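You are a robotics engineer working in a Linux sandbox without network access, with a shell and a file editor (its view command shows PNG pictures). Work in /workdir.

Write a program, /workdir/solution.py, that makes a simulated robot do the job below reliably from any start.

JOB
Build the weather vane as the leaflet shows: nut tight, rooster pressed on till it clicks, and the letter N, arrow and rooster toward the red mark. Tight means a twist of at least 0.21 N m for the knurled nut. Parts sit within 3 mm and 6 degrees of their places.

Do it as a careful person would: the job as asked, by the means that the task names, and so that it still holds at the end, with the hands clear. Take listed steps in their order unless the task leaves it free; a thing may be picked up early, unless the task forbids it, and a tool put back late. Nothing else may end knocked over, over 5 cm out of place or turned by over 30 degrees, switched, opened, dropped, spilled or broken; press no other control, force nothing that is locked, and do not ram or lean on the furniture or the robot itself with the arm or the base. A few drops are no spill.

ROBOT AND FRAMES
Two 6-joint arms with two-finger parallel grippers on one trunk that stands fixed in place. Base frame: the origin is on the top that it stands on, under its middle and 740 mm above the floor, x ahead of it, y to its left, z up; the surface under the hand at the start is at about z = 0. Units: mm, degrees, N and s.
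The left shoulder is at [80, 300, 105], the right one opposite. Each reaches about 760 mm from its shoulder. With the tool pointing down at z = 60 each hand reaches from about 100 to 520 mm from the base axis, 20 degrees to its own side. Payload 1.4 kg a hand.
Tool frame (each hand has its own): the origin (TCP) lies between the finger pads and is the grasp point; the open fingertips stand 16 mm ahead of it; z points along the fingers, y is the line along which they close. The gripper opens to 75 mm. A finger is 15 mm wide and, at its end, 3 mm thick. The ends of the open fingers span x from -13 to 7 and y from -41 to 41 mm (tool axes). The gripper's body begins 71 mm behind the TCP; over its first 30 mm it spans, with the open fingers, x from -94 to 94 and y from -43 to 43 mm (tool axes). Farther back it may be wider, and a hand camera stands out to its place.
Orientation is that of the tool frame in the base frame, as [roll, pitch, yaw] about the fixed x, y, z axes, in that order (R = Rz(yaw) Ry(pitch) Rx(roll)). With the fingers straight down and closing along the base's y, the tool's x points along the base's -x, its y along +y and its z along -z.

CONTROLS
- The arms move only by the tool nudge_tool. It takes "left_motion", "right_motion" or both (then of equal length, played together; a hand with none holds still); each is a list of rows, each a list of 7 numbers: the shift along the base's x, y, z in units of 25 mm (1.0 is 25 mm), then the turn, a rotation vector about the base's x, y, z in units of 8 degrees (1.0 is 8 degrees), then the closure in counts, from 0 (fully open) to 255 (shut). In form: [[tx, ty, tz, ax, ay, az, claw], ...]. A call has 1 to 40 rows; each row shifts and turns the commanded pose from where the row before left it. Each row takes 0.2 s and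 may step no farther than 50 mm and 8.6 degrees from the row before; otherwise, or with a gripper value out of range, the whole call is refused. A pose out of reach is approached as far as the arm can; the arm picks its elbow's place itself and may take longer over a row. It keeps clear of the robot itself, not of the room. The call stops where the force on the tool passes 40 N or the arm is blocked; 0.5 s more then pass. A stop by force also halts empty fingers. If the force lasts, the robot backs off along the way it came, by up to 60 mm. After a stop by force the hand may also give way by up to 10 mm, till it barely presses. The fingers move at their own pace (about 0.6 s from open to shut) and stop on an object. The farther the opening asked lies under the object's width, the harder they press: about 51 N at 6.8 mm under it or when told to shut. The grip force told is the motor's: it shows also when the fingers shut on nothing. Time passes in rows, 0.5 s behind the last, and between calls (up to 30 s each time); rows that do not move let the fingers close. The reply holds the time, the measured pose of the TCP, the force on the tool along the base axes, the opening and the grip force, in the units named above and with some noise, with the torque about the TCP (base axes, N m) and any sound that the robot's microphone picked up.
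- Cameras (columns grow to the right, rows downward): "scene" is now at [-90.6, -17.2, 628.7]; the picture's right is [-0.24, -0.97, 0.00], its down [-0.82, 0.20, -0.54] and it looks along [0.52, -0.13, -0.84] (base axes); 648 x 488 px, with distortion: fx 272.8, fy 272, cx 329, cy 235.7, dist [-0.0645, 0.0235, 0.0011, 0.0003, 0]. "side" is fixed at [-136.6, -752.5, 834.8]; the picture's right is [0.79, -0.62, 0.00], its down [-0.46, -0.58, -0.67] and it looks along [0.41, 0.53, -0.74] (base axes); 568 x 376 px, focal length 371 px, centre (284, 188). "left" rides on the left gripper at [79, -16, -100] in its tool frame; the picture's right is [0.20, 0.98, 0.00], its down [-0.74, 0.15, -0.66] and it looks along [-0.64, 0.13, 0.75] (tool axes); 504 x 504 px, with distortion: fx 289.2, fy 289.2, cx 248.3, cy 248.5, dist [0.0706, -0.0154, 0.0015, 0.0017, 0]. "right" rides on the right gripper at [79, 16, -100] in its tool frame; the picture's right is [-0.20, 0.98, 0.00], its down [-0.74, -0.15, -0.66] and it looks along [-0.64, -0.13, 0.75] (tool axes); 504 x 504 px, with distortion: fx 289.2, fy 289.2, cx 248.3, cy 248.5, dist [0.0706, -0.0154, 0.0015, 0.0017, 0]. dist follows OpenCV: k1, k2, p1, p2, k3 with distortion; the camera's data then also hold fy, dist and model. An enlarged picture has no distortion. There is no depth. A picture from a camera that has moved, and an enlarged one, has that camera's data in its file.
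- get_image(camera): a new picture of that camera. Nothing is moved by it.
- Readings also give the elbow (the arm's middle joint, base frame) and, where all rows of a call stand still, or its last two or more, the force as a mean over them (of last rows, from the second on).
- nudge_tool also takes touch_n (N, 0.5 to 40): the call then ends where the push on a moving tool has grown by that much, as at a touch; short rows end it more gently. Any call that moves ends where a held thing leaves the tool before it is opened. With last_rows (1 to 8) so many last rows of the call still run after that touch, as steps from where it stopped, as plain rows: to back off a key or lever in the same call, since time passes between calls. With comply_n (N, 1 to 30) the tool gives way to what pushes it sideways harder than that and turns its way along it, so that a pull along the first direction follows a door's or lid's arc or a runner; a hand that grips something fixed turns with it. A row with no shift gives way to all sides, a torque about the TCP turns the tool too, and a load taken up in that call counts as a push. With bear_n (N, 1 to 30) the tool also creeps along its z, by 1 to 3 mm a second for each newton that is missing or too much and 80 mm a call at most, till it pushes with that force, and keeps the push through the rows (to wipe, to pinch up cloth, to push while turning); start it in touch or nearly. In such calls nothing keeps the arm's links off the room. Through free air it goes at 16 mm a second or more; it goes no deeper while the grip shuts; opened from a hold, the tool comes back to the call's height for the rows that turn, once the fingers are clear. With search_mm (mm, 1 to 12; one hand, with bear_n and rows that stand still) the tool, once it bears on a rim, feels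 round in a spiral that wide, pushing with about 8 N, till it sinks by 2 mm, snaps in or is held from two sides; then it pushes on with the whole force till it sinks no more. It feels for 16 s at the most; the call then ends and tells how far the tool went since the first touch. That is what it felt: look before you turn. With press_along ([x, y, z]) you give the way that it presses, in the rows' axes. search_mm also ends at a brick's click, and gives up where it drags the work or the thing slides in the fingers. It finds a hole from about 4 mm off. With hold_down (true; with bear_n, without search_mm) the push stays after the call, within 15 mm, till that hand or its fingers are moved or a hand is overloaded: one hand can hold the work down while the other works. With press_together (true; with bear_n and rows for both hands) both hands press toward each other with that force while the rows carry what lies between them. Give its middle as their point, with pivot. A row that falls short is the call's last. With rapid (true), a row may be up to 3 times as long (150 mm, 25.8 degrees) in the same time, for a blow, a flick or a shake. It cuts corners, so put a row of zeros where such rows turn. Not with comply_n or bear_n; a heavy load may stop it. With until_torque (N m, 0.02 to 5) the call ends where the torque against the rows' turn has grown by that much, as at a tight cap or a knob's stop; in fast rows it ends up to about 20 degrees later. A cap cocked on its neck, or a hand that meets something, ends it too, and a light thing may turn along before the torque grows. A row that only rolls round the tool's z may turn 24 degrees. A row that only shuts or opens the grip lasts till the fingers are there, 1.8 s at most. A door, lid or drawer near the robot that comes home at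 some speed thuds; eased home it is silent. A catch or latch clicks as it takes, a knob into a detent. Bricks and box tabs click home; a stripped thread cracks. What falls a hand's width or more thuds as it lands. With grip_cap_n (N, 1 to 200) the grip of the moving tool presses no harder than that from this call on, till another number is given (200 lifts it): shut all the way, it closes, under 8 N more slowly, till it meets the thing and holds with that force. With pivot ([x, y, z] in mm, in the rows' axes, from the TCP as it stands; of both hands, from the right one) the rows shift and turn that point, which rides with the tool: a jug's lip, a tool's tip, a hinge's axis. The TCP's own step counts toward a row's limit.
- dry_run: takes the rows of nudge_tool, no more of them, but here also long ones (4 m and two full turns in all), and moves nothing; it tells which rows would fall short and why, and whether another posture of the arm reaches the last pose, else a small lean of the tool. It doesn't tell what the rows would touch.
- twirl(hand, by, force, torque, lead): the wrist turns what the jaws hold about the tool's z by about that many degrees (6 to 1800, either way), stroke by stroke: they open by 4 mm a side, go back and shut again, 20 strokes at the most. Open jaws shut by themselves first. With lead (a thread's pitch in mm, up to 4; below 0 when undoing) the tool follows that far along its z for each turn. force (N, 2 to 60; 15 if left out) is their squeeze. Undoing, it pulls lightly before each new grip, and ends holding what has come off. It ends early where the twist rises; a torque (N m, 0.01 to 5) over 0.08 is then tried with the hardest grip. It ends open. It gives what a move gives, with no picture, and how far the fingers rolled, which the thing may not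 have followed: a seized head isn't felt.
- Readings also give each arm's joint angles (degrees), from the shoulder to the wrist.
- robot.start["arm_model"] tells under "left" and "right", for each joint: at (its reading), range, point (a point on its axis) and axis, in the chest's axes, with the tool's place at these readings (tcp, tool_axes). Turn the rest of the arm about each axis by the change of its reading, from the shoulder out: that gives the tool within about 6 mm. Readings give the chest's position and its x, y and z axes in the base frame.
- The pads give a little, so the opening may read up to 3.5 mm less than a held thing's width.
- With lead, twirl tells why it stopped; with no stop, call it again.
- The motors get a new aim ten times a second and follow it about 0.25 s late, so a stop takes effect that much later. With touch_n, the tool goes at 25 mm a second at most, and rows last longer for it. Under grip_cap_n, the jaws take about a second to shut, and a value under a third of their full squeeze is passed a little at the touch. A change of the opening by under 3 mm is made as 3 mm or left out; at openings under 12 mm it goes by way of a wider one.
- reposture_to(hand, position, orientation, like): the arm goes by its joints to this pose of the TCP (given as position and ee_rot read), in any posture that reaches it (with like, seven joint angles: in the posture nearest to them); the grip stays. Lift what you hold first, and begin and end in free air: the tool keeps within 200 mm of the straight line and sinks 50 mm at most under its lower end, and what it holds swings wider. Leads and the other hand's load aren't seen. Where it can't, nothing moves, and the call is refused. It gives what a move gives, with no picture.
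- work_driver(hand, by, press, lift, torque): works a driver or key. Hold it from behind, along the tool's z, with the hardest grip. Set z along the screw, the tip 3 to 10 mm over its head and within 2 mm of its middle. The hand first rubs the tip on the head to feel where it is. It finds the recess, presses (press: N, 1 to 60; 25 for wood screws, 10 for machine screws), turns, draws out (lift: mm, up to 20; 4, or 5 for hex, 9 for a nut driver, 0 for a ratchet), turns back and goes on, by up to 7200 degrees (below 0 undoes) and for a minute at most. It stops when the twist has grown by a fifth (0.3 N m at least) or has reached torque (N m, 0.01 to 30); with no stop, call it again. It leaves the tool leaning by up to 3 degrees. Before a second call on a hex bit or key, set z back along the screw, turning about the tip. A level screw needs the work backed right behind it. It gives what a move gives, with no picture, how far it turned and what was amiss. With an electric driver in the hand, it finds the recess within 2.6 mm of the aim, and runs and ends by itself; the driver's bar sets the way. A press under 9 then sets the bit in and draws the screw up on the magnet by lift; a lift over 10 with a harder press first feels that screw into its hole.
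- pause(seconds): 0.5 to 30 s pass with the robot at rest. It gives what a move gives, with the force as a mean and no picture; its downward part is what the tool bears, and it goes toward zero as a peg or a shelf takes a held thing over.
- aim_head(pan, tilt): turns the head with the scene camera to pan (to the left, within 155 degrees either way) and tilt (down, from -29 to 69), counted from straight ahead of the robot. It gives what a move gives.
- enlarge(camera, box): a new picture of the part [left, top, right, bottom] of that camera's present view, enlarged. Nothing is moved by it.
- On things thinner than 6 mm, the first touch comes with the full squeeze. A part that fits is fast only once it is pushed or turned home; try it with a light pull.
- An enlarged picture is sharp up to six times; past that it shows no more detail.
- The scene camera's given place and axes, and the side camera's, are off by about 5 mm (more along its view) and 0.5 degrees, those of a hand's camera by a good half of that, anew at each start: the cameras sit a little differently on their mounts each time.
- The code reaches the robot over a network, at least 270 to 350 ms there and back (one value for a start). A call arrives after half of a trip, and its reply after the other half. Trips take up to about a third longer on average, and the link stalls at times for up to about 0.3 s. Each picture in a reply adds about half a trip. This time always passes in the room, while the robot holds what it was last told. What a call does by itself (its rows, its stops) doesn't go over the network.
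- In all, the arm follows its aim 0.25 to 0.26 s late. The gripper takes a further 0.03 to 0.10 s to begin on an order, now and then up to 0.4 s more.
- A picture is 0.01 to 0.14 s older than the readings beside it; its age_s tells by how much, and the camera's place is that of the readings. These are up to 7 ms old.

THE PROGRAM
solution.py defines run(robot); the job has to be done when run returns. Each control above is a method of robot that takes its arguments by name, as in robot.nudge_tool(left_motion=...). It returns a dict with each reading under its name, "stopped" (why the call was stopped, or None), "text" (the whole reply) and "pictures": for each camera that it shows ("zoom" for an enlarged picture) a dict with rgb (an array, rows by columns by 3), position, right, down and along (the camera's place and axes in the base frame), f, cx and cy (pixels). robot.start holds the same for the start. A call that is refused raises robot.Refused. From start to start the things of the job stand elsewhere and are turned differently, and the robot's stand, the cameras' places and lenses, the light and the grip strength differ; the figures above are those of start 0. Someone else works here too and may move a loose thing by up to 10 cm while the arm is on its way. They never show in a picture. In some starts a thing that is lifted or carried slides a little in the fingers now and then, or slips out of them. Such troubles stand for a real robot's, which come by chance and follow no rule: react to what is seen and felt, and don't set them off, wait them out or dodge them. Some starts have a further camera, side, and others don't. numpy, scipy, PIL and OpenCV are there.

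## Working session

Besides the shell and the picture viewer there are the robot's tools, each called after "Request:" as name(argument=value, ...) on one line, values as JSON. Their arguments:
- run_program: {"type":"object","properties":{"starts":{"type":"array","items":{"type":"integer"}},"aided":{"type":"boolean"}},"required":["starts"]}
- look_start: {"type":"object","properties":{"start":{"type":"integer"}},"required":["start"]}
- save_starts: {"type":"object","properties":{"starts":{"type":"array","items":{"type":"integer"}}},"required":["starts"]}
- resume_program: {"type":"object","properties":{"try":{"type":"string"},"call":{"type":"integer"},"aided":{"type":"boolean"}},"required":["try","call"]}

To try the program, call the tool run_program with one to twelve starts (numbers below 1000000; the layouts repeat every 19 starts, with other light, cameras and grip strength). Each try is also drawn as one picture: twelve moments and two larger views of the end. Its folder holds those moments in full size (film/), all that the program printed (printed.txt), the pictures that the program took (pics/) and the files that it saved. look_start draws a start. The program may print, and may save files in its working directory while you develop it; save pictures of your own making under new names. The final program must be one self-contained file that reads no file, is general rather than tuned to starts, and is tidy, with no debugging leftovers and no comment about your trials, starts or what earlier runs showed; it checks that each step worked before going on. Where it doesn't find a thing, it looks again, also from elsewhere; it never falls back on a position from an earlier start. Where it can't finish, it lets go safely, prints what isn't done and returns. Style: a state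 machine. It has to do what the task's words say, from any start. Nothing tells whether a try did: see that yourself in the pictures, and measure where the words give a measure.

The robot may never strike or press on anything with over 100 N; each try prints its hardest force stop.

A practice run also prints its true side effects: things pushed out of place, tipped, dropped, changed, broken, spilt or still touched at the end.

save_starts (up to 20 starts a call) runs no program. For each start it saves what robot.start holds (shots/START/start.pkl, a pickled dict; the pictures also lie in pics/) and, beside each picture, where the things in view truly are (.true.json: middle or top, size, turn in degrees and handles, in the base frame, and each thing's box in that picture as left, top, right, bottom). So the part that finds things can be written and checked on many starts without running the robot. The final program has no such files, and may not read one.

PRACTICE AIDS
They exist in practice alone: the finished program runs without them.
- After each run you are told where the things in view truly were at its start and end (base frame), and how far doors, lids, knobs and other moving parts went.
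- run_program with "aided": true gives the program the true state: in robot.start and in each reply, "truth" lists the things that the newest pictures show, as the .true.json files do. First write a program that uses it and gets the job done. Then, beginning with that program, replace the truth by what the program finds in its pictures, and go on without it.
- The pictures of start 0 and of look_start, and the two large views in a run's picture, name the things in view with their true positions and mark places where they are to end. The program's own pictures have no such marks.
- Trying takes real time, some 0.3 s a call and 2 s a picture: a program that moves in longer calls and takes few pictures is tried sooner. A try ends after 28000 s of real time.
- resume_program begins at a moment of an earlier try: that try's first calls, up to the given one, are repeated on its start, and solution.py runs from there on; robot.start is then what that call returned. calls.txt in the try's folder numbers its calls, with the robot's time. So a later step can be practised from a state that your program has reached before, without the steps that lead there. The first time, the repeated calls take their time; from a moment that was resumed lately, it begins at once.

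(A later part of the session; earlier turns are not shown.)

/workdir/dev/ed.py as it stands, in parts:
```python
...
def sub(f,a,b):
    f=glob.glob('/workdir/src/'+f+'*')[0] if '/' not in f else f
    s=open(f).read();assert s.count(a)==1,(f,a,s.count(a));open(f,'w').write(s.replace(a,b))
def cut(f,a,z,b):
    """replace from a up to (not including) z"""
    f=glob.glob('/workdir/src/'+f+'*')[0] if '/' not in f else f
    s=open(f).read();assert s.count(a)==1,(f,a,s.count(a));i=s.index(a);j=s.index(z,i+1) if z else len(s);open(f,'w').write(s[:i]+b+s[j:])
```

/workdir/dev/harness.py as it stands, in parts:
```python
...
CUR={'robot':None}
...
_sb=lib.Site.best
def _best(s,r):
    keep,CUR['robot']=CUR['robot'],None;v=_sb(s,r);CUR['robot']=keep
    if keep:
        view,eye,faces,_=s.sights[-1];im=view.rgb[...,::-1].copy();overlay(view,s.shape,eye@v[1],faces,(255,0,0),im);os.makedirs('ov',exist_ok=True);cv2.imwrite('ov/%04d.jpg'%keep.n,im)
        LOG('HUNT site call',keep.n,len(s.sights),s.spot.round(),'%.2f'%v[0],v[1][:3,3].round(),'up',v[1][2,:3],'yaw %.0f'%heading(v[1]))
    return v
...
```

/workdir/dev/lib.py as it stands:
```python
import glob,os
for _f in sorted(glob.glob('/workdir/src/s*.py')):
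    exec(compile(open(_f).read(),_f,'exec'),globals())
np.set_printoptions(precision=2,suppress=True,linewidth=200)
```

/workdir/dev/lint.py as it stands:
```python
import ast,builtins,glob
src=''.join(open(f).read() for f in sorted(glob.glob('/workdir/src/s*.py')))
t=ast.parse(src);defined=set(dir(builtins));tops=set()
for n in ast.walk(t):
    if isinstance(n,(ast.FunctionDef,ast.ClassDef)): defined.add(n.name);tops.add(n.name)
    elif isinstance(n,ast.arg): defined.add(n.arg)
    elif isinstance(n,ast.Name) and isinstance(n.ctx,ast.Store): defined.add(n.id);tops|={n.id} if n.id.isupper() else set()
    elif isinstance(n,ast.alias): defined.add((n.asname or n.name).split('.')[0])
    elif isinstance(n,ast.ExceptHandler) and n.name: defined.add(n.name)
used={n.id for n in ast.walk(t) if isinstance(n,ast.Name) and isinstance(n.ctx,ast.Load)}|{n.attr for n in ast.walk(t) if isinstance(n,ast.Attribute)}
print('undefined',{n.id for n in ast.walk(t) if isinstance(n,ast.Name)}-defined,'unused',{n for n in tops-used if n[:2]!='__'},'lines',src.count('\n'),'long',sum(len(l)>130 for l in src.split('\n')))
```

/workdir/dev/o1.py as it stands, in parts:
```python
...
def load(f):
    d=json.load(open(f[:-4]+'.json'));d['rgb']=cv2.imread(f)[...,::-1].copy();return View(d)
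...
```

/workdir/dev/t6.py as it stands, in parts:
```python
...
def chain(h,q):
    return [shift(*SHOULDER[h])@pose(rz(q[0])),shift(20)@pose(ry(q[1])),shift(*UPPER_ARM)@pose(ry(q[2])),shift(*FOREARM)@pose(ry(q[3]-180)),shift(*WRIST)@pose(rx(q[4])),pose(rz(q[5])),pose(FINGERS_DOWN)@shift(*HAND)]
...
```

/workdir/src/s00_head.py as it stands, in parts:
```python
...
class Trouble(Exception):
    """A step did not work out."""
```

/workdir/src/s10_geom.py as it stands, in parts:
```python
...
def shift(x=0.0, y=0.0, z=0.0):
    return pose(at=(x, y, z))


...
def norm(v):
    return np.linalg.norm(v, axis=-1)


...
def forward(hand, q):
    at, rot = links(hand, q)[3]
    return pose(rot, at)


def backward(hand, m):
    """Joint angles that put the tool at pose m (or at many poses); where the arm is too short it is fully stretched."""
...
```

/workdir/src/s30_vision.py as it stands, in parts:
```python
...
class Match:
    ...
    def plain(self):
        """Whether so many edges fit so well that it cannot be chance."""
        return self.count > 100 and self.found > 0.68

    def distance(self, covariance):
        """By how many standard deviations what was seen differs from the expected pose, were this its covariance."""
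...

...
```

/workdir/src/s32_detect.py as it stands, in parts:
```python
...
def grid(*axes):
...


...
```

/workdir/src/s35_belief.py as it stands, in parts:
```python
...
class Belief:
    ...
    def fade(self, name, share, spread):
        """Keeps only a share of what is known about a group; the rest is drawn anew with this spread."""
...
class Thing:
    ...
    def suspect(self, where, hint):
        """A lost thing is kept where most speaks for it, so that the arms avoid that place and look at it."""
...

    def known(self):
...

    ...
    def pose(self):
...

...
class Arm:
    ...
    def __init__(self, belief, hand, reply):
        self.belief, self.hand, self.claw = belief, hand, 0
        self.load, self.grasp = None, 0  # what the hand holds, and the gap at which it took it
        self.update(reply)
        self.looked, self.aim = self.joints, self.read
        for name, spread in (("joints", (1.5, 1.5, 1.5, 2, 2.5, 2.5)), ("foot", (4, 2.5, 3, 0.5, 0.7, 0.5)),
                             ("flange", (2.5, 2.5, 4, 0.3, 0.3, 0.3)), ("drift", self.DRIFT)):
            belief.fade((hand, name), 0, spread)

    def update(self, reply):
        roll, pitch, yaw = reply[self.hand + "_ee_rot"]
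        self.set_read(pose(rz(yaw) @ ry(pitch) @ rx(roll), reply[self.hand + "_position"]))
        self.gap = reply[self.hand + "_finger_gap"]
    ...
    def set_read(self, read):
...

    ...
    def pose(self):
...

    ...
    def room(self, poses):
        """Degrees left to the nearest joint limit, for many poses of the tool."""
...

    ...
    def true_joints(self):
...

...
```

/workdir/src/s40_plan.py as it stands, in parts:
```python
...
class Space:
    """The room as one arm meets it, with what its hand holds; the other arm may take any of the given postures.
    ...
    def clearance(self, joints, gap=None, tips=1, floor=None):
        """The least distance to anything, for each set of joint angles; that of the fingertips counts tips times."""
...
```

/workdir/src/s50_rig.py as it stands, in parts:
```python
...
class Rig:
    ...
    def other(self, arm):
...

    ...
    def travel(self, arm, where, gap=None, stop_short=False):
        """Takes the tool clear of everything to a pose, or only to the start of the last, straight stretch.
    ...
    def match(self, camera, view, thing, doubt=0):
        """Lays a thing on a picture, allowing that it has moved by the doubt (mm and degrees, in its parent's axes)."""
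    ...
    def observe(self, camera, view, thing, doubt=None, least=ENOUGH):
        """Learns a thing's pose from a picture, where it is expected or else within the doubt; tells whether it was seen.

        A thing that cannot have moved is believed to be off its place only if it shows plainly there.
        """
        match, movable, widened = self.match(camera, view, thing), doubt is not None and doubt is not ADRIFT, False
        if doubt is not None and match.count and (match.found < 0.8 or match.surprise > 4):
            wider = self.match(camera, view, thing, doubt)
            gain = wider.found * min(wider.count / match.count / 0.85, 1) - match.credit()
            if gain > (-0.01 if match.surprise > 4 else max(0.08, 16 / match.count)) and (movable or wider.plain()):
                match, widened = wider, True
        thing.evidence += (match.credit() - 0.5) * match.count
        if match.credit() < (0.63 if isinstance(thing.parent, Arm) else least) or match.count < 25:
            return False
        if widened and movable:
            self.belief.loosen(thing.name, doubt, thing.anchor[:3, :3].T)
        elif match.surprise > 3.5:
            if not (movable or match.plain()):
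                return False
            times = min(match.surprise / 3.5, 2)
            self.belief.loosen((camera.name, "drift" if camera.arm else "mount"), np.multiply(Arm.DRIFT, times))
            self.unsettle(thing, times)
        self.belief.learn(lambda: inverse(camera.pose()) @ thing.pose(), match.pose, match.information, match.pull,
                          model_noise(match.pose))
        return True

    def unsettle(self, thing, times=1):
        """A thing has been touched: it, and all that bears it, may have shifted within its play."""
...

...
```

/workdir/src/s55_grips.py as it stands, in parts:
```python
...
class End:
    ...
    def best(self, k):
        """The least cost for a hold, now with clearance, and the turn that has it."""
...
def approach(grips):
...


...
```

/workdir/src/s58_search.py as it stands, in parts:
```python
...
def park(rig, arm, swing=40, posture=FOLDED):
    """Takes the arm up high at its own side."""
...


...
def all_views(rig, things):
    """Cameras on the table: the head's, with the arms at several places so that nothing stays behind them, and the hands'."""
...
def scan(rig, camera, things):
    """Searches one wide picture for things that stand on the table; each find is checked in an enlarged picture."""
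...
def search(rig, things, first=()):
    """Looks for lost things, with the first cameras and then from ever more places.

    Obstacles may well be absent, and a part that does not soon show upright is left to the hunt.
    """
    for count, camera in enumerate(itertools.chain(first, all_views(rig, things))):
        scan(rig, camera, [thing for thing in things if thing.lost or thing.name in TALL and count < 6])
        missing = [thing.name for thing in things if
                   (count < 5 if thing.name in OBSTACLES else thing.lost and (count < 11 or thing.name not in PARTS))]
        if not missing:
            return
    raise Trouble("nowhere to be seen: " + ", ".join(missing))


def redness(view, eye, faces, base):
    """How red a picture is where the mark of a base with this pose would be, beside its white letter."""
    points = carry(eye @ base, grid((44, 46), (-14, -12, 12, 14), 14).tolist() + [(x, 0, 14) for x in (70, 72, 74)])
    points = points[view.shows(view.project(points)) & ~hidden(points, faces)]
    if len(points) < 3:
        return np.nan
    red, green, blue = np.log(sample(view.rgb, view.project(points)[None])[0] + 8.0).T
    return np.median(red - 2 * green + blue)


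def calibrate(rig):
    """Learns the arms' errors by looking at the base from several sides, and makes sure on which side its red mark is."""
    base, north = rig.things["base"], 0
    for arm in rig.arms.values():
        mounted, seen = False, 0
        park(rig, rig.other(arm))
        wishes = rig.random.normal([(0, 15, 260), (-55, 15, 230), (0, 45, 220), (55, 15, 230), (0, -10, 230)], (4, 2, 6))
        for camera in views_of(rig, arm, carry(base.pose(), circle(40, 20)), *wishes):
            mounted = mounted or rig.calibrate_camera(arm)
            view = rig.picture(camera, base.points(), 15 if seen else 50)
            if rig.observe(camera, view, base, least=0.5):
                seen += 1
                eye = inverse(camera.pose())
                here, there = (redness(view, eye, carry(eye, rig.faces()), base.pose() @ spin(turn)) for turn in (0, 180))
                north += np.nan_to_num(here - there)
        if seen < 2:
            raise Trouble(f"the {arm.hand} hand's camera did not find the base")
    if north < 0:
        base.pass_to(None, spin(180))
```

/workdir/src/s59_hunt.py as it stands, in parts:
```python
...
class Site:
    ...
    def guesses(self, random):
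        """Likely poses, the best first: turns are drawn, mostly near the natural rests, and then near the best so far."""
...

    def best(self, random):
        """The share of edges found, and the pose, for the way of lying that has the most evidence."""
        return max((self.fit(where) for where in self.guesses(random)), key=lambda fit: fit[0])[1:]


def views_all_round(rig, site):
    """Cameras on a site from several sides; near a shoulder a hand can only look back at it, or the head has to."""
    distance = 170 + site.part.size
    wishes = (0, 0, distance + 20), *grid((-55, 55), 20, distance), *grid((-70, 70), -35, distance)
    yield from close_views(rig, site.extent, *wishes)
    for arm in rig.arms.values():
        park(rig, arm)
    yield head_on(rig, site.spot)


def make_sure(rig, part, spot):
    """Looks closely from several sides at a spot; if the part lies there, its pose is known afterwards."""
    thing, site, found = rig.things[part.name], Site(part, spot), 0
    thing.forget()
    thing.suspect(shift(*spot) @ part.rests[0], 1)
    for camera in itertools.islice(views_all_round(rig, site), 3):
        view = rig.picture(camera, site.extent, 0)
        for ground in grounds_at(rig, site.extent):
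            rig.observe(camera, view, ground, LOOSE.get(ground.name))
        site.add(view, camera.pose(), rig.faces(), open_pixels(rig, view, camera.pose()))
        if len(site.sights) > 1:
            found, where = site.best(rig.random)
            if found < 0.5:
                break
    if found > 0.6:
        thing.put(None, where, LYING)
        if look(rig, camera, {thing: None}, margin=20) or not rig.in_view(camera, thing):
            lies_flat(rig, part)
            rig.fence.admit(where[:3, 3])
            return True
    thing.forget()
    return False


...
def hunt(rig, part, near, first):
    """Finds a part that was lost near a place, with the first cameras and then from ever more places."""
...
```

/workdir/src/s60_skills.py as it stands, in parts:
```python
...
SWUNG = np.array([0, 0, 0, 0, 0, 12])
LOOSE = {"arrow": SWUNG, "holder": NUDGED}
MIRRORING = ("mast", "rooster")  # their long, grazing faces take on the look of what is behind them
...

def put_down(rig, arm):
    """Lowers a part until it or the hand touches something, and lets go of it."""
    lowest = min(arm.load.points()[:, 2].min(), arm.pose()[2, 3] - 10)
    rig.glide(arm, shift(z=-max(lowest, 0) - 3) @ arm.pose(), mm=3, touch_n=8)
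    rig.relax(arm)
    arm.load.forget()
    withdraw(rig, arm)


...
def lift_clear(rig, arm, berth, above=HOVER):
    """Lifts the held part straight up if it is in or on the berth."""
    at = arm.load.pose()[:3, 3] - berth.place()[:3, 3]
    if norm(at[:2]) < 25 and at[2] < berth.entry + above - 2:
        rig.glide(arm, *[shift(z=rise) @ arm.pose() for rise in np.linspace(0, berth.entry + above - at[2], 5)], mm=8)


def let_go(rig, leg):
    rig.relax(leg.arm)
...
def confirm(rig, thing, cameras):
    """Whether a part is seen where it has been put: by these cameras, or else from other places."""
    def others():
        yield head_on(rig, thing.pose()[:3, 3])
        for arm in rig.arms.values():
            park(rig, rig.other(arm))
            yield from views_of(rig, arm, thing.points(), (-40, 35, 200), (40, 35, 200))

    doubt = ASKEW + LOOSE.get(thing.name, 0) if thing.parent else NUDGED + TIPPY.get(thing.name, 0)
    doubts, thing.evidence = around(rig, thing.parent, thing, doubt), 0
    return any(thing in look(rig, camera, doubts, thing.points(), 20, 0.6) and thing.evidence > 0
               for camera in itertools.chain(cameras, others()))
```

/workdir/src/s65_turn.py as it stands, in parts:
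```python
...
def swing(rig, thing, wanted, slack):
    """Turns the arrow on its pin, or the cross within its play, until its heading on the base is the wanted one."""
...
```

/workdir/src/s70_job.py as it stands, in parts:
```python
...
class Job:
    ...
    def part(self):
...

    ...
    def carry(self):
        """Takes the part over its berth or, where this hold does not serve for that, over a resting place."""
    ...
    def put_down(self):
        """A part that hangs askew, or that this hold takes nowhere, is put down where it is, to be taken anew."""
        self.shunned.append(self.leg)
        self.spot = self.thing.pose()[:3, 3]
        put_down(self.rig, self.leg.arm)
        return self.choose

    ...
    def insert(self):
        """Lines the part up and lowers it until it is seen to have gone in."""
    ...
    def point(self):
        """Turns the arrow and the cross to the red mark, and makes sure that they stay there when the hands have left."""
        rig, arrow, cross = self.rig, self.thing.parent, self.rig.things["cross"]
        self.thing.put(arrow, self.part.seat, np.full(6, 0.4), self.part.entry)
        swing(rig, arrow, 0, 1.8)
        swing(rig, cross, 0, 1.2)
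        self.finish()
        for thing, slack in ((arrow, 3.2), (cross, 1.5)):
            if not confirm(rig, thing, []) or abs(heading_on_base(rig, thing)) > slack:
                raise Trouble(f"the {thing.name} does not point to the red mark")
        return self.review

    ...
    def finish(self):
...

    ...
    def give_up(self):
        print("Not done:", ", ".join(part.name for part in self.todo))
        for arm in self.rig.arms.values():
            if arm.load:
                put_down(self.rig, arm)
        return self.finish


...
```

```bash
cd /workdir && cat src/s20_shape.py | sed -n 1,110p; cat src/s40_plan.py; cat dev/ed.py; cat dev/mk.sh; cat dev/harness.py
```

```text
# ---------------------------------------------------------------- shapes

BLACK, COPPER, BRASS, STEEL, WOOD, RED, GREEN, TABLE = range(8)
UPRIGHT = pose(rx(90))  # an outline drawn in x and y stands up in x and z


def rectangle(length, width, x=0.0, y=0.0):
    return np.array([(-1, -1), (1, -1), (1, 1), (-1, 1)]) * (length / 2, width / 2) + (x, y)


def triangulate(outline):
    """Ear clipping of an anticlockwise outline, as index triples."""
    def area(a, b, c):
        return (b[0] - a[0]) * (c[1] - a[1]) - (b[1] - a[1]) * (c[0] - a[0])

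    left, found = list(range(len(outline))), []
    while len(left) > 2:
        for k in range(len(left)):
            ear = left[k - 2], left[k - 1], left[k]
            a, b, c = outline[list(ear)]
            if area(a, b, c) > 0 and not any(min(area(a, b, p), area(b, c, p), area(c, a, p)) > 0
                                             for p in outline[[i for i in left if i not in ear]]):
                break
        found.append(ear)
        left.remove(ear[1])
    return found


class Solid:
    """An obstacle: a box, or (with two sizes) a cylinder, about the origin of a frame."""

    def __init__(self, frame, *size):
        self.frame, self.half = frame, np.array(size, float) / 2

    def at(self, frame):
        return Solid(frame @ self.frame, *(2 * self.half))

    def distance(self, points):
        local = (points - self.frame[:3, 3]) @ self.frame[:3, :3]
        if len(self.half) == 2:
            local = np.stack([norm(local[..., :2]), local[..., 2]], -1)
        beyond = np.abs(local) - self.half
        return norm(np.maximum(beyond, 0)) + np.minimum(beyond.max(-1), 0)

    def near(self, low, high):
        middle = self.frame[:3, 3]
        return norm(middle - np.clip(middle, low, high)) < norm(self.half) + 100


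class Fence:
    """The end of the room that counts as free: it lies a little beyond the robot and the things of the job."""
    SIDES = rz(np.arange(0, 360, 10))[..., 0]

    def __init__(self):
        self.extent = np.full(len(self.SIDES), -np.inf)

    def admit(self, point):
        self.extent = np.maximum(self.extent, self.SIDES @ point + 270)

    def distance(self, points):
        return (self.extent - points @ self.SIDES.T).min(-1)

    def near(self, low, high):
        return self.distance(np.array(list(itertools.product(*zip(low, high))))).min() < 100


def block(length, width, low, high, x=0.0, y=0.0):
    return Solid(shift(x, y, (low + high) / 2), length, width, high - low)


def post(diameter, low, high, x=0.0, y=0.0):
    return Solid(shift(x, y, (low + high) / 2), diameter, high - low)


class Shape:
    """A thing's edges, to be matched in pictures, its faces, which hide edges, and solids that enclose it."""

    def __init__(self, step=1.5, round=False):
        self.step, self.round = step, round
        self.sharp = np.zeros((0, 13))   # point, tangent, both faces' normals, colour
        self.smooth = np.zeros((0, 10))  # point on an axis, axis, radius, normal (radial, axial), colour
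        self.faces = np.zeros((0, 3, 3))
        self.sphere = None
        self.solids = []

    def _sharp(self, frame, colour, points, *directions):
        rot = frame[:3, :3].T
        columns = [carry(frame, points)] + [np.broadcast_to(d, points.shape) @ rot for d in directions]
        self.sharp = np.vstack([self.sharp, np.c_[np.hstack(columns), np.full(len(points), colour)]])

    def _fractions(self, length):
        count = max(1, int(round(length / self.step)))
        return ((np.arange(count) + 0.5) / count)[:, None]

    def edge(self, a, b, one, other, colour, frame=np.eye(4)):
        a, b = np.asarray(a, float), np.asarray(b, float)
        self._sharp(frame, colour, a + (b - a) * self._fractions(norm(b - a)), unit(b - a), one, other)
        return self

    def mark(self, outline, z, colour, frame=np.eye(4)):
        """An outline on a face: paint, or the rim of a hole."""
        for a, b in zip(outline, np.roll(outline, -1, 0)):
            self.edge((*a, z), (*b, z), UP, UP, colour, frame)
        return self

    def loft(self, sections, colour, frame=np.eye(4)):
        """A body through level sections, each an (outline, z), listed from below; the outlines run anticlockwise."""
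        rings = np.array([np.c_[outline, np.full(len(outline), z)] for outline, z in sections], float)
        ahead = np.roll(rings, -1, 1)
        walls = unit(np.cross(ahead[1:] - rings[:-1], rings[1:] - ahead[:-1]))
# ---------------------------------------------------------------- clearance and paths

def _rod(a, b, radius, count):
    return [(*p, radius) for p in np.linspace(a, b, count)]


def _finger_balls():
    """Balls (x, y beyond the pad, z, radius) that fill one finger."""
    balls = []
    for z, near, far, thick in ((13, 5.5, -8, 4), (6, 6.5, -13, 5), (-2, 7.5, -18, 7), (-11, 8, -24, 10), (-22, 9, -32, 14),
                                (-35, 10, -42, 19), (-48, 10, -58, 24), (-60, 10, -94, 24)):
        r = thick / 2
        balls += _rod((near - r, r, z), (far + r, r, z), r, int(np.ceil((near - far) / max(thick * 0.8, 5))))
    return np.array(balls)


FINGER_BALLS = _finger_balls()
BODY_BALLS = np.array([(x, y, -84, 15) for x in np.linspace(-80, -8, 5) for y in np.linspace(-30, 30, 4)]
                      + _rod((-44, 0, -115), (-44, 0, -170), 33, 4) + [(-85, 0, -110, 20)]
                      + _rod((-89, -36, -76), (-89, 36, -76), 7, 7))
ARM_BALLS = (np.array(_rod((0, 0, 60), (0, 0, 264), 44, 6)),
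             np.array(_rod((-45, 0, 30), (-60, 0, 245), 40, 7)),
             np.array([(0, 0, -30, 38), (45, 0, -74, 36), (70, 0, -74, 30)]))


@functools.lru_cache
def hand_balls(hand, gap):
    camera = np.array([79, 16 * SIDE[hand], -101])
    fingers = [(FINGER_BALLS + (0, gap / 2, 0, 0)) * (1, side, 1, 1) for side in (1, -1)]
    return np.vstack(fingers + [BODY_BALLS, _rod((-5, 0, -135), camera, 7, 9), [(*camera, 18)]])


def place_balls(at, rot, balls):
    """Balls given in a frame (or in many frames at once) in the outer frame."""
    centres = balls[:, :3] @ np.swapaxes(rot, -1, -2) + at[..., None, :]
    return np.concatenate([centres, np.broadcast_to(balls[:, 3:], centres.shape[:-1] + (1,))], -1)


def gaps(these, those):
    """The distances between two sets of balls."""
    a, b = these[..., :3], those[..., :3]
    squares = dot(a, a)[..., None] + dot(b, b)[..., None, :] - 2 * a @ np.swapaxes(b, -1, -2)
    return np.sqrt(np.maximum(squares, 0)) - these[..., 3:] - those[..., None, :, 3]


def as_balls(points, radius):
    return np.c_[points, np.full(len(points), radius)]


# the robot's fixed parts, with the distance that it keeps from them by itself
STAND = [post(146, 0, 33), post(80, 0, 600, -10), block(120, 120, 540, 720, -90)] + [
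    solid for x, y, _ in SHOULDER.values()
    for solid in (post(134, 0, 155, x + 5, y), block(104, 225, 0, 52, x, y))]


COARSE_HAND = np.array([(-44, 0, -85, 72), (-44, 0, -150, 40), (-15, 0, -25, 58), (70, 0, -104, 32), (25, 0, -120, 22)])


class Space:
    """The room as one arm meets it, with what its hand holds; the other arm may take any of the given postures.

    The other hand is given a wide berth, unless its fingers' gap is told.
    """

    def __init__(self, hand, gap, solids, postures=(), load=np.zeros((0, 4)), floor=0, other_gap=None):
        self.hand, self.gap, self.load, self.floor, self.solids = hand, gap, load, floor, list(solids) + STAND
        other = HANDS[hand == "right"]
        bodies = [balls + (0, 0, 0, 10) for balls in (*ARM_BALLS, COARSE_HAND)]
        if other_gap is not None:
            bodies[-1] = hand_balls(other, round(other_gap)) + (0, 0, 0, 3)
        self.other = np.vstack([np.zeros((0, 4))] + [
            place_balls(*link, balls) for joints in postures for link, balls in zip(links(other, joints), bodies)])

    def clearance(self, joints, gap=None, tips=1, floor=None):
        """The least distance to anything, for each set of joint angles; that of the fingertips counts tips times."""
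        hand = np.vstack([hand_balls(self.hand, self.gap if gap is None else gap), self.load])
        upper, fore, wrist, tool = (place_balls(*link, balls) for link, balls in
                                    zip(links(self.hand, np.atleast_2d(joints)), (*ARM_BALLS, hand)))
        balls = np.concatenate([upper[:, 2:], fore, wrist, tool], 1)
        centres, radii = balls[..., :3], balls[..., 3]
        least = centres[..., 2] - radii - (self.floor if floor is None else floor)
        low, high = centres.min((0, 1)), centres.max((0, 1))
        for solid in self.solids:
            if solid.near(low, high):
                least = np.minimum(least, solid.distance(centres) - radii)
        least[:, -len(hand):] *= np.where(hand[:, 2] > -15, tips, 1)
        least = least.min(1)
        for mine, theirs in ((balls, self.other[None]), (tool, upper)):
            if theirs.shape[1]:
                least = np.minimum(least, gaps(mine, theirs).min((1, 2)))
        return least

    def way_out(self, arm, tool, then):
        """Where the tool best goes in a straight line to get out of a tight spot and have room in the space that follows."""
        best, most = tool, -np.inf
        for direction in (-tool[:3, 2], unit(UP - tool[:3, 2]), UP, unit(UP + tool[:3, 0]), -tool[:3, 2] * (1, 1, 0)):
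            poses = np.array([shift(*direction * mm) @ tool for mm in range(0, 140, 7)])
            way = backward(self.hand, poses)
            clear, room = self.clearance(way, floor=0), arm.room(poses)
            usable = np.cumprod((clear > min(clear[0] - 1.5, 8)) & (room > min(room[0] - 0.01, 2.5)))
            clear = np.where(usable, np.minimum(np.minimum(clear, then.clearance(way)), 26), -np.inf)
            if clear.max() > most + 2:
                best, most = poses[clear.argmax()], clear.max()
            if most == 26:
                break
        return best

    def route(self, start, goal, margin):
        """Joint-space waypoints that keep the margin, except near an end that lies closer; None if there are none."""
        ends = np.minimum(self.clearance([start, goal]) - 1, margin)
        room = min(joint_room(self.hand, np.array([start, goal])).min() - 0.5, 5)

        def free(a, b):
            way = np.linspace(a, b, int(np.abs(b - a).max() / 2) + 2)
            need = np.minimum(*(end + 0.5 * np.abs(way - q).max(1) for end, q in zip(ends, (start, goal))))
            need = np.minimum(need, margin)
            return joint_room(self.hand, way).min() > room and all(
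                (self.clearance(way[k::4]) >= need[k::4]).all() for k in (2, 0, 1, 3) if len(way) > k)

        if free(start, goal):
            return [goal]
        random = np.random.default_rng(0)
        vias = start + (goal - start) * random.uniform(0.1, 0.9, (500, 1))
        vias += random.normal(size=(500, 6)) * random.uniform(3, 35, (500, 1))
        vias = vias[joint_room(self.hand, vias) > 6]
        costs = norm(vias - start) + norm(vias - goal) + links(self.hand, vias)[3][0][:, 2] / 4
        for via in vias[np.argsort(costs)][:250]:
            if self.clearance(via)[0] > margin and free(start, via) and free(via, goal):
                return [via, goal]
        low = np.maximum(LIMITS[self.hand][:, 0] + 6, np.minimum(start, goal) - 50)
        high = np.minimum(LIMITS[self.hand][:, 1] - 6, np.maximum(start, goal) + 50)
        trees = [[start]], [[goal]]
        for turn in range(1200):
            mine, theirs = trees[turn % 2], trees[1 - turn % 2]
            aim = random.uniform(low, high)
            branch = min(mine, key=lambda way: norm(way[-1] - aim))
            new = branch[-1] + (aim - branch[-1]) * min(1, random.uniform(6, 45) / norm(aim - branch[-1]))
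            if not free(branch[-1], new):
                continue
            mine.append(branch + [new])
            meeting = min(theirs, key=lambda way: norm(way[-1] - new))
            if free(new, meeting[-1]):
                way = (mine[-1] + meeting[::-1])[::1 if turn % 2 == 0 else -1]
                short = [0]
                while short[-1] < len(way) - 1:
                    short.append(next(k for k in range(len(way) - 1, short[-1], -1)
                                      if k == short[-1] + 1 or free(way[short[-1]], way[k])))
                return [way[k] for k in short[1:]]
        return None


import glob
def sub(f,a,b):
    f=glob.glob('/workdir/src/'+f+'*')[0] if '/' not in f else f
    s=open(f).read();assert s.count(a)==1,(f,a,s.count(a));open(f,'w').write(s.replace(a,b))
def cut(f,a,z,b):
    """replace from a up to (not including) z"""
    f=glob.glob('/workdir/src/'+f+'*')[0] if '/' not in f else f
    s=open(f).read();assert s.count(a)==1,(f,a,s.count(a));i=s.index(a);j=s.index(z,i+1) if z else len(s);open(f,'w').write(s[:i]+b+s[j:])
#!/bin/bash
# mk.sh [checkpoint path] : writes the dev stub
if [ -z "$1" ]; then cp /workdir/dev/sol_dev.py /workdir/solution.py; else
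cat > /workdir/solution.py <<EOT
import sys;sys.path.insert(0,'/workdir/dev')
from harness import *
def run(robot):
    devrun(robot,'$(realpath $1)')
EOT
fi
"""Logging, overlays and checkpoints for practice runs."""
from sim2 import *
import lib,sys,os,re
class Proxy:
    def __init__(s,robot,n=0): s.r=robot;s.n=n;s.start=robot.start;s.Refused=robot.Refused;s.last=None;s.verbose=False;s.truth={}
    def __getattr__(s,name):
        def call(**kw):
            r=getattr(s.r,name)(**kw);s.n+=1
            for t in r.get('truth') or []: s.truth[TN.get(t['name'],t['name'])]=t
            if name=='nudge_tool':
                s.last=r;h='left' if 'left_motion' in kw else 'right';rows=np.array(kw[h+'_motion']);opt={k:v for k,v in kw.items() if 'motion' not in k}
                extra=r['text'].split('\n')
                extra=' | '.join(l for l in extra if not l.startswith(('left_','right_','t:','chest','head')) and 'joints allow' not in l)
                LOG('#%d t%.1f %s n%d d%s c%d %s -> p%s F%s M%s gap%.1f/%.0f %s'%(s.n,r['t'],h[0],len(rows),np.round(rows[:,:6].sum(0)*[25,25,25,8,8,8],1),rows[-1,6],opt or '',r[h+'_position'],r.get(h+'_mean force') or r[h+'_contact_force'],r[h+'_torque'],r[h+'_finger_gap'],r[h+'_finger_force'],extra))
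            return r
        return call
def LOG(*a):
    with open('log.txt','a') as f: print(re.sub(' +',' ',' '.join(map(str,a))),file=f)
def overlay(view,shape,where,faces,col,im,k=1):
    e=Edges(view,shape,where,faces,1500)
    for u in e.pixels:
        u=(u+0.5)*k-0.5;cv2.circle(im,(int(u[0]*16),int(u[1]*16)),7,col,-1,cv2.LINE_AA,4)
_M=lib.Match.__init__
CUR={'robot':None}
def _match(self,view,shape,expected,covariance,faces,*a,**k):
    t0=time.process_time();_M(self,view,shape,expected,covariance,faces,*a,**k)
    if CUR['robot'] is None: return
    name=next((n for n,s in SHAPES.items() if s is shape),'other');n=CUR['robot'].n
    if not hasattr(view,'im'): view.im=(255*(view.rgb[...,::-1]/255.)**0.75).astype(np.uint8)
    overlay(view,shape,self.pose,faces,(0,255,0) if self.found>0.55 else (0,0,255),view.im)
    os.makedirs('ov',exist_ok=True);cv2.imwrite('ov/%04d.jpg'%n,view.im,[1,90])
    if self.count:
        os.makedirs('m',exist_ok=True)
        if not os.path.exists('m/%04d.png'%n): cv2.imwrite('m/%04d.png'%n,view.rgb[...,::-1])
        near=faces[(faces[...,2].min(1)<expected[2,3]+150)].astype(np.float32)
        pickle.dump(dict(focal=view.focal,centre=view.centre,name=name,expected=expected,covariance=covariance,faces=near,pose=self.pose,found=self.found),open('m/%04d_%s.pkl'%(n,name),'wb'))
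    if self.count: LOG('   @%d %-10s found %.2f n%d off%s sd%s cpu%.1f'%(n,name,self.found,self.count,np.round(difference(self.pose,expected),1),np.round(np.sqrt(np.diag(covariance)),1),time.process_time()-t0))
lib.Match.__init__=_match
def begin(robot,n=0):
    p=CUR['robot']=Proxy(robot,n);return p
def checkpoint(rig,tag,**more):
    r=rig.robot;rig.robot=None
    pickle.dump((rig,r.n,more),open('ck_%s.pkl'%tag.replace(' ','_'),'wb'));rig.robot=r;LOG('== checkpoint',tag,'call',r.n);print('ck',tag,r.n,end='; ')
def restore(robot,path):
    rig,n,more=pickle.load(open(path,'rb'));rig.robot=begin(robot,n)
    for t in rig.things.values():
        t.shape=SHAPES[t.name]
        if not hasattr(t,'entry'): t.entry=PART[t.name].entry if t.parent else 0
    for a in rig.arms.values():
        if not hasattr(a,'aim'): a.aim=a.read
    return rig,more
def which_start():
    return int(os.path.basename(os.getcwd()).split('start')[1].split('_')[0])

def load_match(f):
    d=pickle.load(open(f,'rb'));rgb=cv2.imread(f[:f.rindex('/')+5]+'.png')[...,::-1]
    d['view']=View(dict(right=(1,0,0),down=(0,1,0),along=(0,0,1),position=(0,0,0),f=d['focal'][0],fy=d['focal'][1],cx=d['centre'][0]+.5,cy=d['centre'][1]+.5,rgb=rgb));d['file']=f
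    return d


STATES='wake survey choose find offer_arrow pick shove carry put_down set_down insert click release check tighten point review finish recover give_up inspect_all hand_over'.split()
def _wrap(name):
    f=getattr(lib.Job,name)
    @functools.wraps(f)
    def g(self):
        r=self.rig.robot;part=self.todo[0].name if self.todo else '-'
        LOG('== %s %s call %d t%.0f real%.0f'%(name,part,r.n,r.last['t'] if r.last else 0,time.time()-T0))
        if name in('choose','tighten','point','recover','insert','finish'):
            self.rig.robot=None;pickle.dump((self,name,r.n),open('ck_%04d_%s_%s.pkl'%(r.n,name,part.replace(' ','')),'wb'));self.rig.robot=r
        try: nxt=f(self)
        except Exception as e:
            LOG('!! TROUBLE',name,part,'call',r.n,repr(e))
            if part in 'NSWE' and ('nowhere' in repr(e) or self.tries>12) and not any(a.load for a in self.rig.arms.values()):
                LOG('!! SKIP',part);print('SKIP',part);self.todo.pop(0);self.begin_step();return self.choose
            if 'nowhere' in repr(e) or self.tries>12: raise RuntimeError('abort: '+repr(e))
            raise
        hs=lambda:' '.join('%s %.1f'%(n,heading(inverse(self.rig.things['base'].pose())@self.rig.things[n].pose())) for n in('mast','cross','arrow') if self.rig.things[n].bearers()[0].name=='base')
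        if name=='check': LOG('SEAT',part,difference(self.rig.things[part].relative(),self.leg.berth.seat),hs())
        if name in('tighten','finish'): LOG('SEAT --',hs(),'base',self.rig.things['base'].pose()[:3,3].round(1),'%.1f'%heading(self.rig.things['base'].pose()))
        return nxt
    setattr(lib.Job,name,g)
T0=time.time()
for _n in STATES:
    if hasattr(lib.Job,_n): _wrap(_n)
def _log_fn(name,after):
    f=getattr(lib,name)
    def g(*a,**k):
        v=f(*a,**k);after(v,*a,**k);return v
    setattr(lib,name,g)
_log_fn('inspect',lambda v,rig,leg,c:LOG('OFF',leg.arm.load.name,difference(inverse(leg.berth.pose()@spin(leg.turn))@leg.arm.load.pose(),np.eye(4)),'grip',difference(leg.arm.load.relative()@leg.hold.tool,np.eye(4))))
def _plan(l):
  if not l.berth: return LOG('PLAN shove',l.arm.hand,l.hold.width)
  LOG('PLAN',l.hold.name,l.arm.hand,'tilt',tilt_of(l.hold),'w',l.hold.width,'cost %.1f'%l.cost,'turn',l.turn,'skew',l.side and l.side[1],'->',l.berth.host and l.berth.host.name,'final' if l.berth.final else 'aloft' if l.berth.aloft else 'rest',l.berth.place()[:3,3].round())
_log_fn('reach_for',lambda *a:None)
_rf=lib.reach_for
def _reach(rig,thing,leg): _plan(leg);return _rf(rig,thing,leg)
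lib.reach_for=_reach
_log_fn('plan_placing',lambda v,*a:v and _plan(v))
_sb=lib.Site.best
def _best(s,r):
    keep,CUR['robot']=CUR['robot'],None;v=_sb(s,r);CUR['robot']=keep
    if keep:
        view,eye,faces,_=s.sights[-1];im=view.rgb[...,::-1].copy();overlay(view,s.shape,eye@v[1],faces,(255,0,0),im);os.makedirs('ov',exist_ok=True);cv2.imwrite('ov/%04d.jpg'%keep.n,im)
        LOG('HUNT site call',keep.n,len(s.sights),s.spot.round(),'%.2f'%v[0],v[1][:3,3].round(),'up',v[1][2,:3],'yaw %.0f'%heading(v[1]))
    return v
lib.Site.best=_best
_log_fn('make_sure',lambda v,rig,part,w:LOG('HUNT sure',v,rig.things[part.name].pose()[:3,3].round(1),'up',rig.things[part.name].pose()[2,:3],'low %.1f'%rig.things[part.name].points()[:,2].min()))
_log_fn('look_at_load',lambda v,rig,arm:LOG('LOAD',v,rig.belief[arm.load.name]))
_log_fn('plan_strokes',lambda v,rig:LOG('PLAN strokes',v[0].hand,tilt_of(v[1]),v[2:]))
_log_fn('heading_on_base',lambda v,rig,t:LOG('HEADING %s %.1f'%(t.name,v),'call',rig.robot.n))
def _wl(name):
    f=getattr(lib.Wrench,name)
    def g(s,*a):
        v=f(s,*a);LOG('NUT',name,v,s.nut.relative()[:3,3],'Mz %.2f'%s.arm.torque[2]);return v
    setattr(lib.Wrench,name,g)
_wl('look');_wl('pull')
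def devrun(robot,ck=None,only=None,thud=False,state=None):
    if ck:
        job,name,n=pickle.load(open(ck,'rb'));job.rig.robot=begin(robot,n)
        for t in job.rig.things.values(): t.shape=SHAPES[t.name]
        job.todo=[PARTS[p.name] for p in job.todo]
        for k,v in dict(tries=0,shunned=[],hitches=0,spot=None,repairs=0).items():
            if not hasattr(job,k): setattr(job,k,v)
        if not hasattr(job.rig,'random'): job.rig.random=np.random.default_rng(0)
        if not hasattr(job.rig,'clicked'): job.rig.clicked=False
        job.home=job.choose
        if thud or not hasattr(job.rig,'thudded'): job.rig.thudded=thud
        name=state or name
    else: job,name=lib.Job(begin(robot)),'wake'
    if only: job.todo=[PARTS[n] for n in only]
    try: job.run(getattr(job,name))
    except Exception:
        import traceback;print(traceback.format_exc()[-1500:]);LOG(traceback.format_exc())
    print('base %.1f'%heading(job.rig.things['base'].pose()),'calls',job.rig.robot.n,'real %d'%(time.time()-T0))
```

```bash
cd /workdir && cp -r src src_bak11 && cat src/s00_head.py && grep -n "def outside" -A6 src/*.py && grep -n "def grid" -A6 src/*.py && grep -n "def about" -A8 src/*.py && cat dev/sol_dev.py && cat solution.py | head -40
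```

```text
"""Builds the weather vane of the leaflet with two arms."""
import copy
import functools
import itertools

import cv2
import numpy as np
from scipy.spatial.transform import Rotation

DEG = np.pi / 180
UP = np.array([0.0, 0.0, 1.0])
HANDS = ("right", "left")


class Trouble(Exception):
    """A step did not work out."""


src/s32_detect.py:108:def outside(solids, spots):
src/s32_detect.py-109-    return np.min([solid.distance(spots) for solid in solids], 0) > 5
src/s32_detect.py-110-
src/s32_detect.py-111-
src/s32_detect.py-112-def candidates(view, eye, maps, pattern, reach, more=(), count=3):
src/s32_detect.py-113-    """The best places on the table for a pattern, with more probes if any, as (score, pose); a full match scores 1."""
src/s32_detect.py-114-    spots = grid(range(-100, 950, pattern.spacing), range(-950, 950, pattern.spacing), pattern.point[2])
src/s32_detect.py:13:def grid(*axes):
src/s32_detect.py-14-    return np.stack(np.meshgrid(*axes, indexing="ij"), -1).reshape(-1, len(axes)).astype(float)
src/s32_detect.py-15-
src/s32_detect.py-16-
src/s32_detect.py-17-class Pattern:
src/s32_detect.py-18-    """How a thing on the table is known by its colours: one point that must match, the turns to try, more points."""
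src/s32_detect.py-19-
src/s10_geom.py:40:def about(frame, angles, tool):
src/s10_geom.py-41-    """A tool's poses as it turns, with a frame, about that frame's upright axis."""
src/s10_geom.py-42-    return np.array([frame @ spin(angle) for angle in angles]) @ tool
src/s10_geom.py-43-
src/s10_geom.py-44-
src/s10_geom.py-45-def inverse(m):
src/s10_geom.py-46-    return pose(m[:3, :3].T, -m[:3, :3].T @ m[:3, 3])
src/s10_geom.py-47-
src/s10_geom.py-48-
import sys;sys.path.insert(0,'/workdir/dev')
from harness import *
def run(robot):
    devrun(robot)
import sys;sys.path.insert(0,'/workdir/dev')
from harness import *
_point=lib.Job.point
def point(self):
    if not getattr(self,'tested',0):
        self.tested=1;rig=self.rig
        self.thing.put(self.thing.parent, self.part.seat, np.full(6, 0.4), self.part.entry)
        LOG('TEST push off');lib.swing(rig,rig.things['cross'],3 if which_start()%2 else -3,1.0);LOG('TEST pushed')
    return _point(self)
lib.Job.point=point
def run(robot):
    devrun(robot)
```

```bash
cd /workdir && cat > /tmp/e.py <<'EOF'
import sys;sys.path.insert(0,'/workdir/dev')
from ed import *
# A
cut('s58','    Obstacles may well be absent','\n\ndef redness','''    Obstacles may well be absent, and a part that nowhere shows upright is left to the hunt.
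    """
    for count, camera in enumerate(itertools.chain(first, all_views(rig, things))):
        scan(rig, camera, [thing for thing in things if thing.lost or thing.name in TALL and count < 6])
        missing = {thing.name for thing in things if (count < 5 if thing.name in OBSTACLES else thing.lost)}
        if not missing:
            return
    if missing - set(PARTS):
        raise Trouble("nowhere to be seen: " + ", ".join(missing))
''')
# G
sub('s35','''        self.looked, self.aim = self.joints, self.read
        for name, spread in (("joints", (1.5, 1.5, 1.5, 2, 2.5, 2.5)), ("foot", (4, 2.5, 3, 0.5, 0.7, 0.5)),
                             ("flange", (2.5, 2.5, 4, 0.3, 0.3, 0.3)), ("drift", self.DRIFT)):
            belief.fade((hand, name), 0, spread)
''','''        self.looked, self.aim = self.joints, self.read
        self.forget_errors()

    def forget_errors(self):
        for name, spread in (("joints", (1.5, 1.5, 1.5, 2, 2.5, 2.5)), ("foot", (4, 2.5, 3, 0.5, 0.7, 0.5)),
                             ("flange", (2.5, 2.5, 4, 0.3, 0.3, 0.3)), ("drift", self.DRIFT)):
            self.belief.fade((self.hand, name), 0, spread)
''')
sub('s58','''"""Learns the arms' errors by looking''','''"""Learns the arms' errors afresh by looking''')
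sub('s58','''        mounted, seen = False, 0
''','''        mounted, seen = False, 0
        arm.forget_errors()
''')
# B
cut('s59','    def best(self, random):','\n\ndef views_all_round','''    def best(self, random, solids):
        """The share of edges found, and the pose, for the way of lying outside the solids that has the most evidence."""
        fits = [self.fit(where) for where in self.guesses(random)
                if min(solid.distance(carry(where, self.middle)) for solid in solids) > -5]
        return max(fits, key=lambda fit: fit[0], default=(0, 0, None))[1:]
''')
sub('s59','''    thing.suspect(shift(*spot) @ part.rests[0], 1)
''','''    thing.suspect(shift(*spot) @ part.rests[0], 1)
    solids = [solid for other in rig.things.values() if other.known() and other.name not in TALL for solid in other.solids()]
''')
sub('s59','site.best(rig.random)','site.best(rig.random, solids)')
sub('/workdir/dev/harness.py','''def _best(s,r):
    keep,CUR['robot']=CUR['robot'],None;v=_sb(s,r);CUR['robot']=keep
    if keep:''','''def _best(s,r,solids):
    keep,CUR['robot']=CUR['robot'],None;v=_sb(s,r,solids);CUR['robot']=keep
    if keep and v[1] is not None:''')
# C
sub('s00','import copy\n','import contextlib\nimport copy\n')
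sub('s60','''def put_down(rig, arm):
''','''def open_table(rig, arm):
    """The nearest tool poses, tilted as the tool is now, under which the table is clear for the hand and its load."""
    points, solids = arm.load.points(), rig.solids(arm.load) + STAND
    foot = np.r_[points.mean(0)[:2], min(points[:, 2].min(), arm.pose()[2, 3] - 10)]
    space = Space(arm.hand, round(arm.gap + 13), solids, [rig.other(arm).true_joints()], floor=-100)
    options = grid(range(220, 580, 25), range(-500, 501, 25), range(-90, 91, 30))
    for x, y, turn in options[np.argsort(norm(options - (*foot[:2], 0)))]:
        move = pose(rz(turn), (x, y, 0)) @ shift(*-foot)
        if min(solid.distance(carry(move, points)).min() for solid in solids) > 45:
            way = np.array([shift(z=50) @ move @ arm.pose(), *approach(move @ arm.pose())])
            if arm.room(way).min() > 5 and space.clearance(backward(arm.hand, way)).min() > 15:
                yield way[0]


def go_over_open_table(rig, arm):
    """Takes a load away from the other things, if the arm can get there."""
    with contextlib.suppress(Trouble):
        park(rig, rig.other(arm))
        for where in itertools.islice(open_table(rig, arm), 1):
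            rig.travel(arm, where)


def put_down(rig, arm):
''')
sub('s70','''is put down where it is, to be taken anew."""
        self.shunned.append(self.leg)
''','''is put down as it is, to be taken anew."""
        self.shunned.append(self.leg)
        go_over_open_table(self.rig, self.leg.arm)
''')
sub('s70','''            if arm.load:
                put_down(self.rig, arm)''','''            if arm.load:
                go_over_open_table(self.rig, arm)
                put_down(self.rig, arm)''')
# D
sub('s60','''np.linspace(0, berth.entry + above - at[2], 5)], mm=8)
''','''np.linspace(0, berth.entry + above - at[2], 5)], mm=8)
        if berth.host:
            rig.unsettle(berth.host)
''')
sub('s60','''LOOSE = {"arrow": SWUNG, "holder": NUDGED}''','''LOOSE = {"arrow": SWUNG + (2, 2, 0.5, 1.5, 1.5, 0), "holder": NUDGED}''')
sub('s60','''doubt = ASKEW + LOOSE.get(thing.name, 0) if''','''doubt = np.maximum(ASKEW, LOOSE.get(thing.name, 0)) if''')
# E
sub('s50','''            if gain > (-0.01 if match.surprise > 4 else max(0.08, 16 / match.count)) and (movable or wider.plain()):
''','''            needed = -0.01 if match.surprise > 4 else max(0.08, 16 / match.count)
            if gain > needed and wider.count > 55 and (movable or wider.plain()):
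''')
# F
sub('s70','''        swing(rig, arrow, 0, 1.8)
        swing(rig, cross, 0, 1.2)
        self.finish()
        for thing, slack in ((arrow, 3.2), (cross, 1.5)):''','''        for thing, slack in ((arrow, 1.8), (cross, 1.3), (arrow, 1.8)):
            swing(rig, thing, 0, slack)
        self.finish()
        for thing, slack in ((arrow, 3.2), (cross, 1.6)):''')
EOF
python3 /tmp/e.py && cat dev/final.sh && cat dev/sim2.py | head -30 && dev/final.sh && python3 dev/lint.py
```

```text
#!/bin/bash
cd /workdir && cat src/s*.py > solution.py && python3 -c "import ast,sys;ast.parse(open('solution.py').read())" && python3 -c "import time;t=time.time();import solution;print('import %.1fs'%(time.time()-t))"; rm -rf __pycache__
from sim import *
def tilt_of(h): return round(np.arctan2(-h.tool[2,0],-h.tool[2,2])/DEG)
def rest_arms(rig):
    for h,a in rig.arms.items(): a.set_read(forward(h,[-SIDE[h]*45,-25,92,70,0,0]));a.load=None;a.gap=75
import lib
def follow(rig,p,n=5):
    th=rig.things[p.name];t=''
    job=Job.__new__(Job);job.rig=rig;job.todo=[p];job.shunned=[]
    def fake(rig,wanted,slack): a=rig.things['arrow'];a.anchor=a.anchor@spin(wanted-heading_on_base(rig,rig.things['arrow']))
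    for n in range(n):
        if p.name=='rooster' and not isinstance(th.parent,Arm):
            old,lib.swing=lib.swing,fake;job.offer_arrow();lib.swing=old
        pl=job.way().next_leg(job.goal())
        if not pl and th.parent is None:
            try: l,v=plan_shove(rig,th)
            except Trouble: t+='NONE';break
            t+='[%s%d %s]'%(l.arm.hand[0],l.hold.width,v[:2].round());W=shift(*v)@th.pose();pts=carry(W,th.shape.hull(3))
            while (pts[:,2].min()>1) and min(s.distance(pts).min() for s in rig.solids(th))>1: W=shift(z=-1)@W;pts[:,2]-=1
            th.put(None,W,LYING);continue
        if not pl: t+='NONE';break
        t+='%s%d/%.1f%s'%(pl.arm.hand[0].upper()+('e' if p.host=='cross' and pl.hold.width>9 else ''),tilt_of(pl.hold),pl.cost-pl.berth.shortfall(pl.hold)/25,'@%d'%(pl.turn if p.name=='arrow' else heading_on_base(rig,rig.things['arrow'])) if p.name in('arrow','rooster') and pl.berth.final else '')
        if pl.side[1]: t+='s%d'%pl.side[1]
        rest_arms(rig)
        if pl.berth.aloft:
            pl.arm.set_read(shift(z=HOVER)@pl.berth.place()@pl.hold.tool);pl.arm.gap=pl.hold.width;pl.arm.load=th
            th.put(pl.arm,inverse(pl.hold.tool),ON_TABLE/8);t+='~'
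        else:
            th.put(pl.berth.host,pl.berth.seat@spin(pl.turn)@pl.berth.rest,ON_TABLE,pl.berth.entry)
            if pl.berth.final: break
            t+='>' if lean(pl.berth.rest)<5 else '_'
import 1.2s
undefined set() unused set() lines 3078 long 0
```

```bash
cd /workdir && ls runs | tail -14; R=$(ls -d runs/052*164*); grep -n "^==\|TROUBLE" $R/log.txt | tail -32; ls $R | grep ck_ | tail -8
```

```text
051_start170
051_start171
052_start164
052_start172
052_start173
052_start174
052_start175
052_start176
052_start177
052_start178
052_start179
052_start180
052_start181
052_start182
977:== pick nut call 493 t992 real1976
989:== carry nut call 503 t1014 real1997
1001:== insert nut call 508 t1030 real2023
1061:== release nut call 526 t1049 real2074
1065:== check nut call 529 t1056 real2083
1070:== choose nut call 530 t1056 real2084
1071:== tighten nut call 530 t1056 real2084
1239:== review nut call 653 t1366 real2852
1240:== choose arrow call 653 t1366 real2852
1241:== pick arrow call 653 t1366 real2853
1253:== carry arrow call 661 t1385 real2886
1265:== insert arrow call 666 t1404 real2931
1299:== release arrow call 675 t1413 real2966
1303:== check arrow call 678 t1420 real2979
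1308:== choose arrow call 679 t1420 real2981
1309:== review arrow call 679 t1420 real2981
1310:== choose rooster call 679 t1420 real2981
1311:== offer_arrow rooster call 679 t1420 real2981
1349:== pick rooster call 697 t1470 real3077
1363:== carry rooster call 706 t1492 real3107
1375:== insert rooster call 711 t1509 real3161
1398:!! TROUBLE insert rooster call 719 Trouble('something is in the way of the left hand')
1399:== recover rooster call 719 t1520 real3218
1403:== carry rooster call 722 t1524 real3229
1414:== insert rooster call 728 t1538 real3254
1707:!! TROUBLE insert rooster call 836 Trouble('the rooster does not go in')
1708:== recover rooster call 836 t1678 real3653
1712:== carry rooster call 839 t1682 real3658
1715:== put_down rooster call 840 t1682 real3667
1720:== choose rooster call 844 t1697 real3705
1721:== find rooster call 844 t1697 real3705
1787:!! TROUBLE find rooster call 941 Trouble('the rooster is nowhere to be seen')
ck_0666_insert_arrow.pkl
ck_0679_choose_arrow.pkl
ck_0679_choose_rooster.pkl
ck_0711_insert_rooster.pkl
ck_0719_recover_rooster.pkl
ck_0728_insert_rooster.pkl
ck_0836_recover_rooster.pkl
ck_0844_choose_rooster.pkl
```

```bash
cd /workdir && cat > /tmp/t.py <<'EOF'
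import sys,glob;sys.path.insert(0,'/workdir/dev')
from harness import *
for f in glob.glob('/workdir/runs/052_start164/ck_*insert*')+['/workdir/runs/052_start164/ck_0836_recover_rooster.pkl']:
    job,name,n=pickle.load(open(f,'rb'))
    rig=job.rig
    for t in rig.things.values(): t.shape=SHAPES[t.name]
    arm=job.leg.arm
    o=rig.other(arm);o.set_read(forward(o.hand,[-SIDE[o.hand]*40,-25,92,70,0,0]))
    t0=time.time();w=next(lib.open_table(rig,arm),None)
    print(f[-25:],arm.pose()[:3,3].round(),None if w is None else w[:3,3].round(),'%.1f'%(time.time()-t0))
EOF
python3 /tmp/t.py; dev/mk.sh runs/052_start164/ck_0728_insert_rooster.pkl
```

```text
k_0728_insert_rooster.pkl [398.  49. 338.] [517. 106. 125.] 1.2
t164/ck_0318_insert_S.pkl [386. 136. 201.] [443. 203.  85.] 0.4
t164/ck_0378_insert_W.pkl [477.  55. 204.] [544. 100.  88.] 0.6
/ck_0230_insert_cross.pkl [386.  52. 274.] [ 265. -100.   83.] 3.4
t164/ck_0344_insert_N.pkl [396. -27. 198.] [ 344. -101.   83.] 0.4
t164/ck_0292_insert_S.pkl [375. 273.  96.] [469. 201.  88.] 0.6
t164/ck_0406_insert_E.pkl [307.  54. 207.] [244.  -1.  88.] 0.2
64/ck_0508_insert_nut.pkl [387.  45. 263.] [262.  -2.  68.] 0.8
0191_insert_largeball.pkl [392.  52. 272.] [544.  76.  77.] 1.4
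0477_insert_smallball.pkl [391.  57. 268.] [343. -98.  70.] 2.1
k_0711_insert_rooster.pkl [392.  54. 325.] [517. 107. 106.] 1.1
/ck_0666_insert_arrow.pkl [387.  55. 290.] [261. -12.  95.] 1.1
ck_0142_insert_sleeve.pkl [391.  51. 265.] [269.  24.  70.] 0.5
4/ck_0110_insert_mast.pkl [392.  55. 162.] [517.  48. 143.] 1.0
_0836_recover_rooster.pkl [407.  46. 330.] [517. 107. 124.] 0.8
```

```bash
cd /workdir && cp solution.py /tmp/x.py; dev/final.sh && cp solution.py v/solution_053.py && dev/mk.sh && cat solution.py
```

```text
import 0.9s
import sys;sys.path.insert(0,'/workdir/dev')
from harness import *
def run(robot):
    devrun(robot)
```

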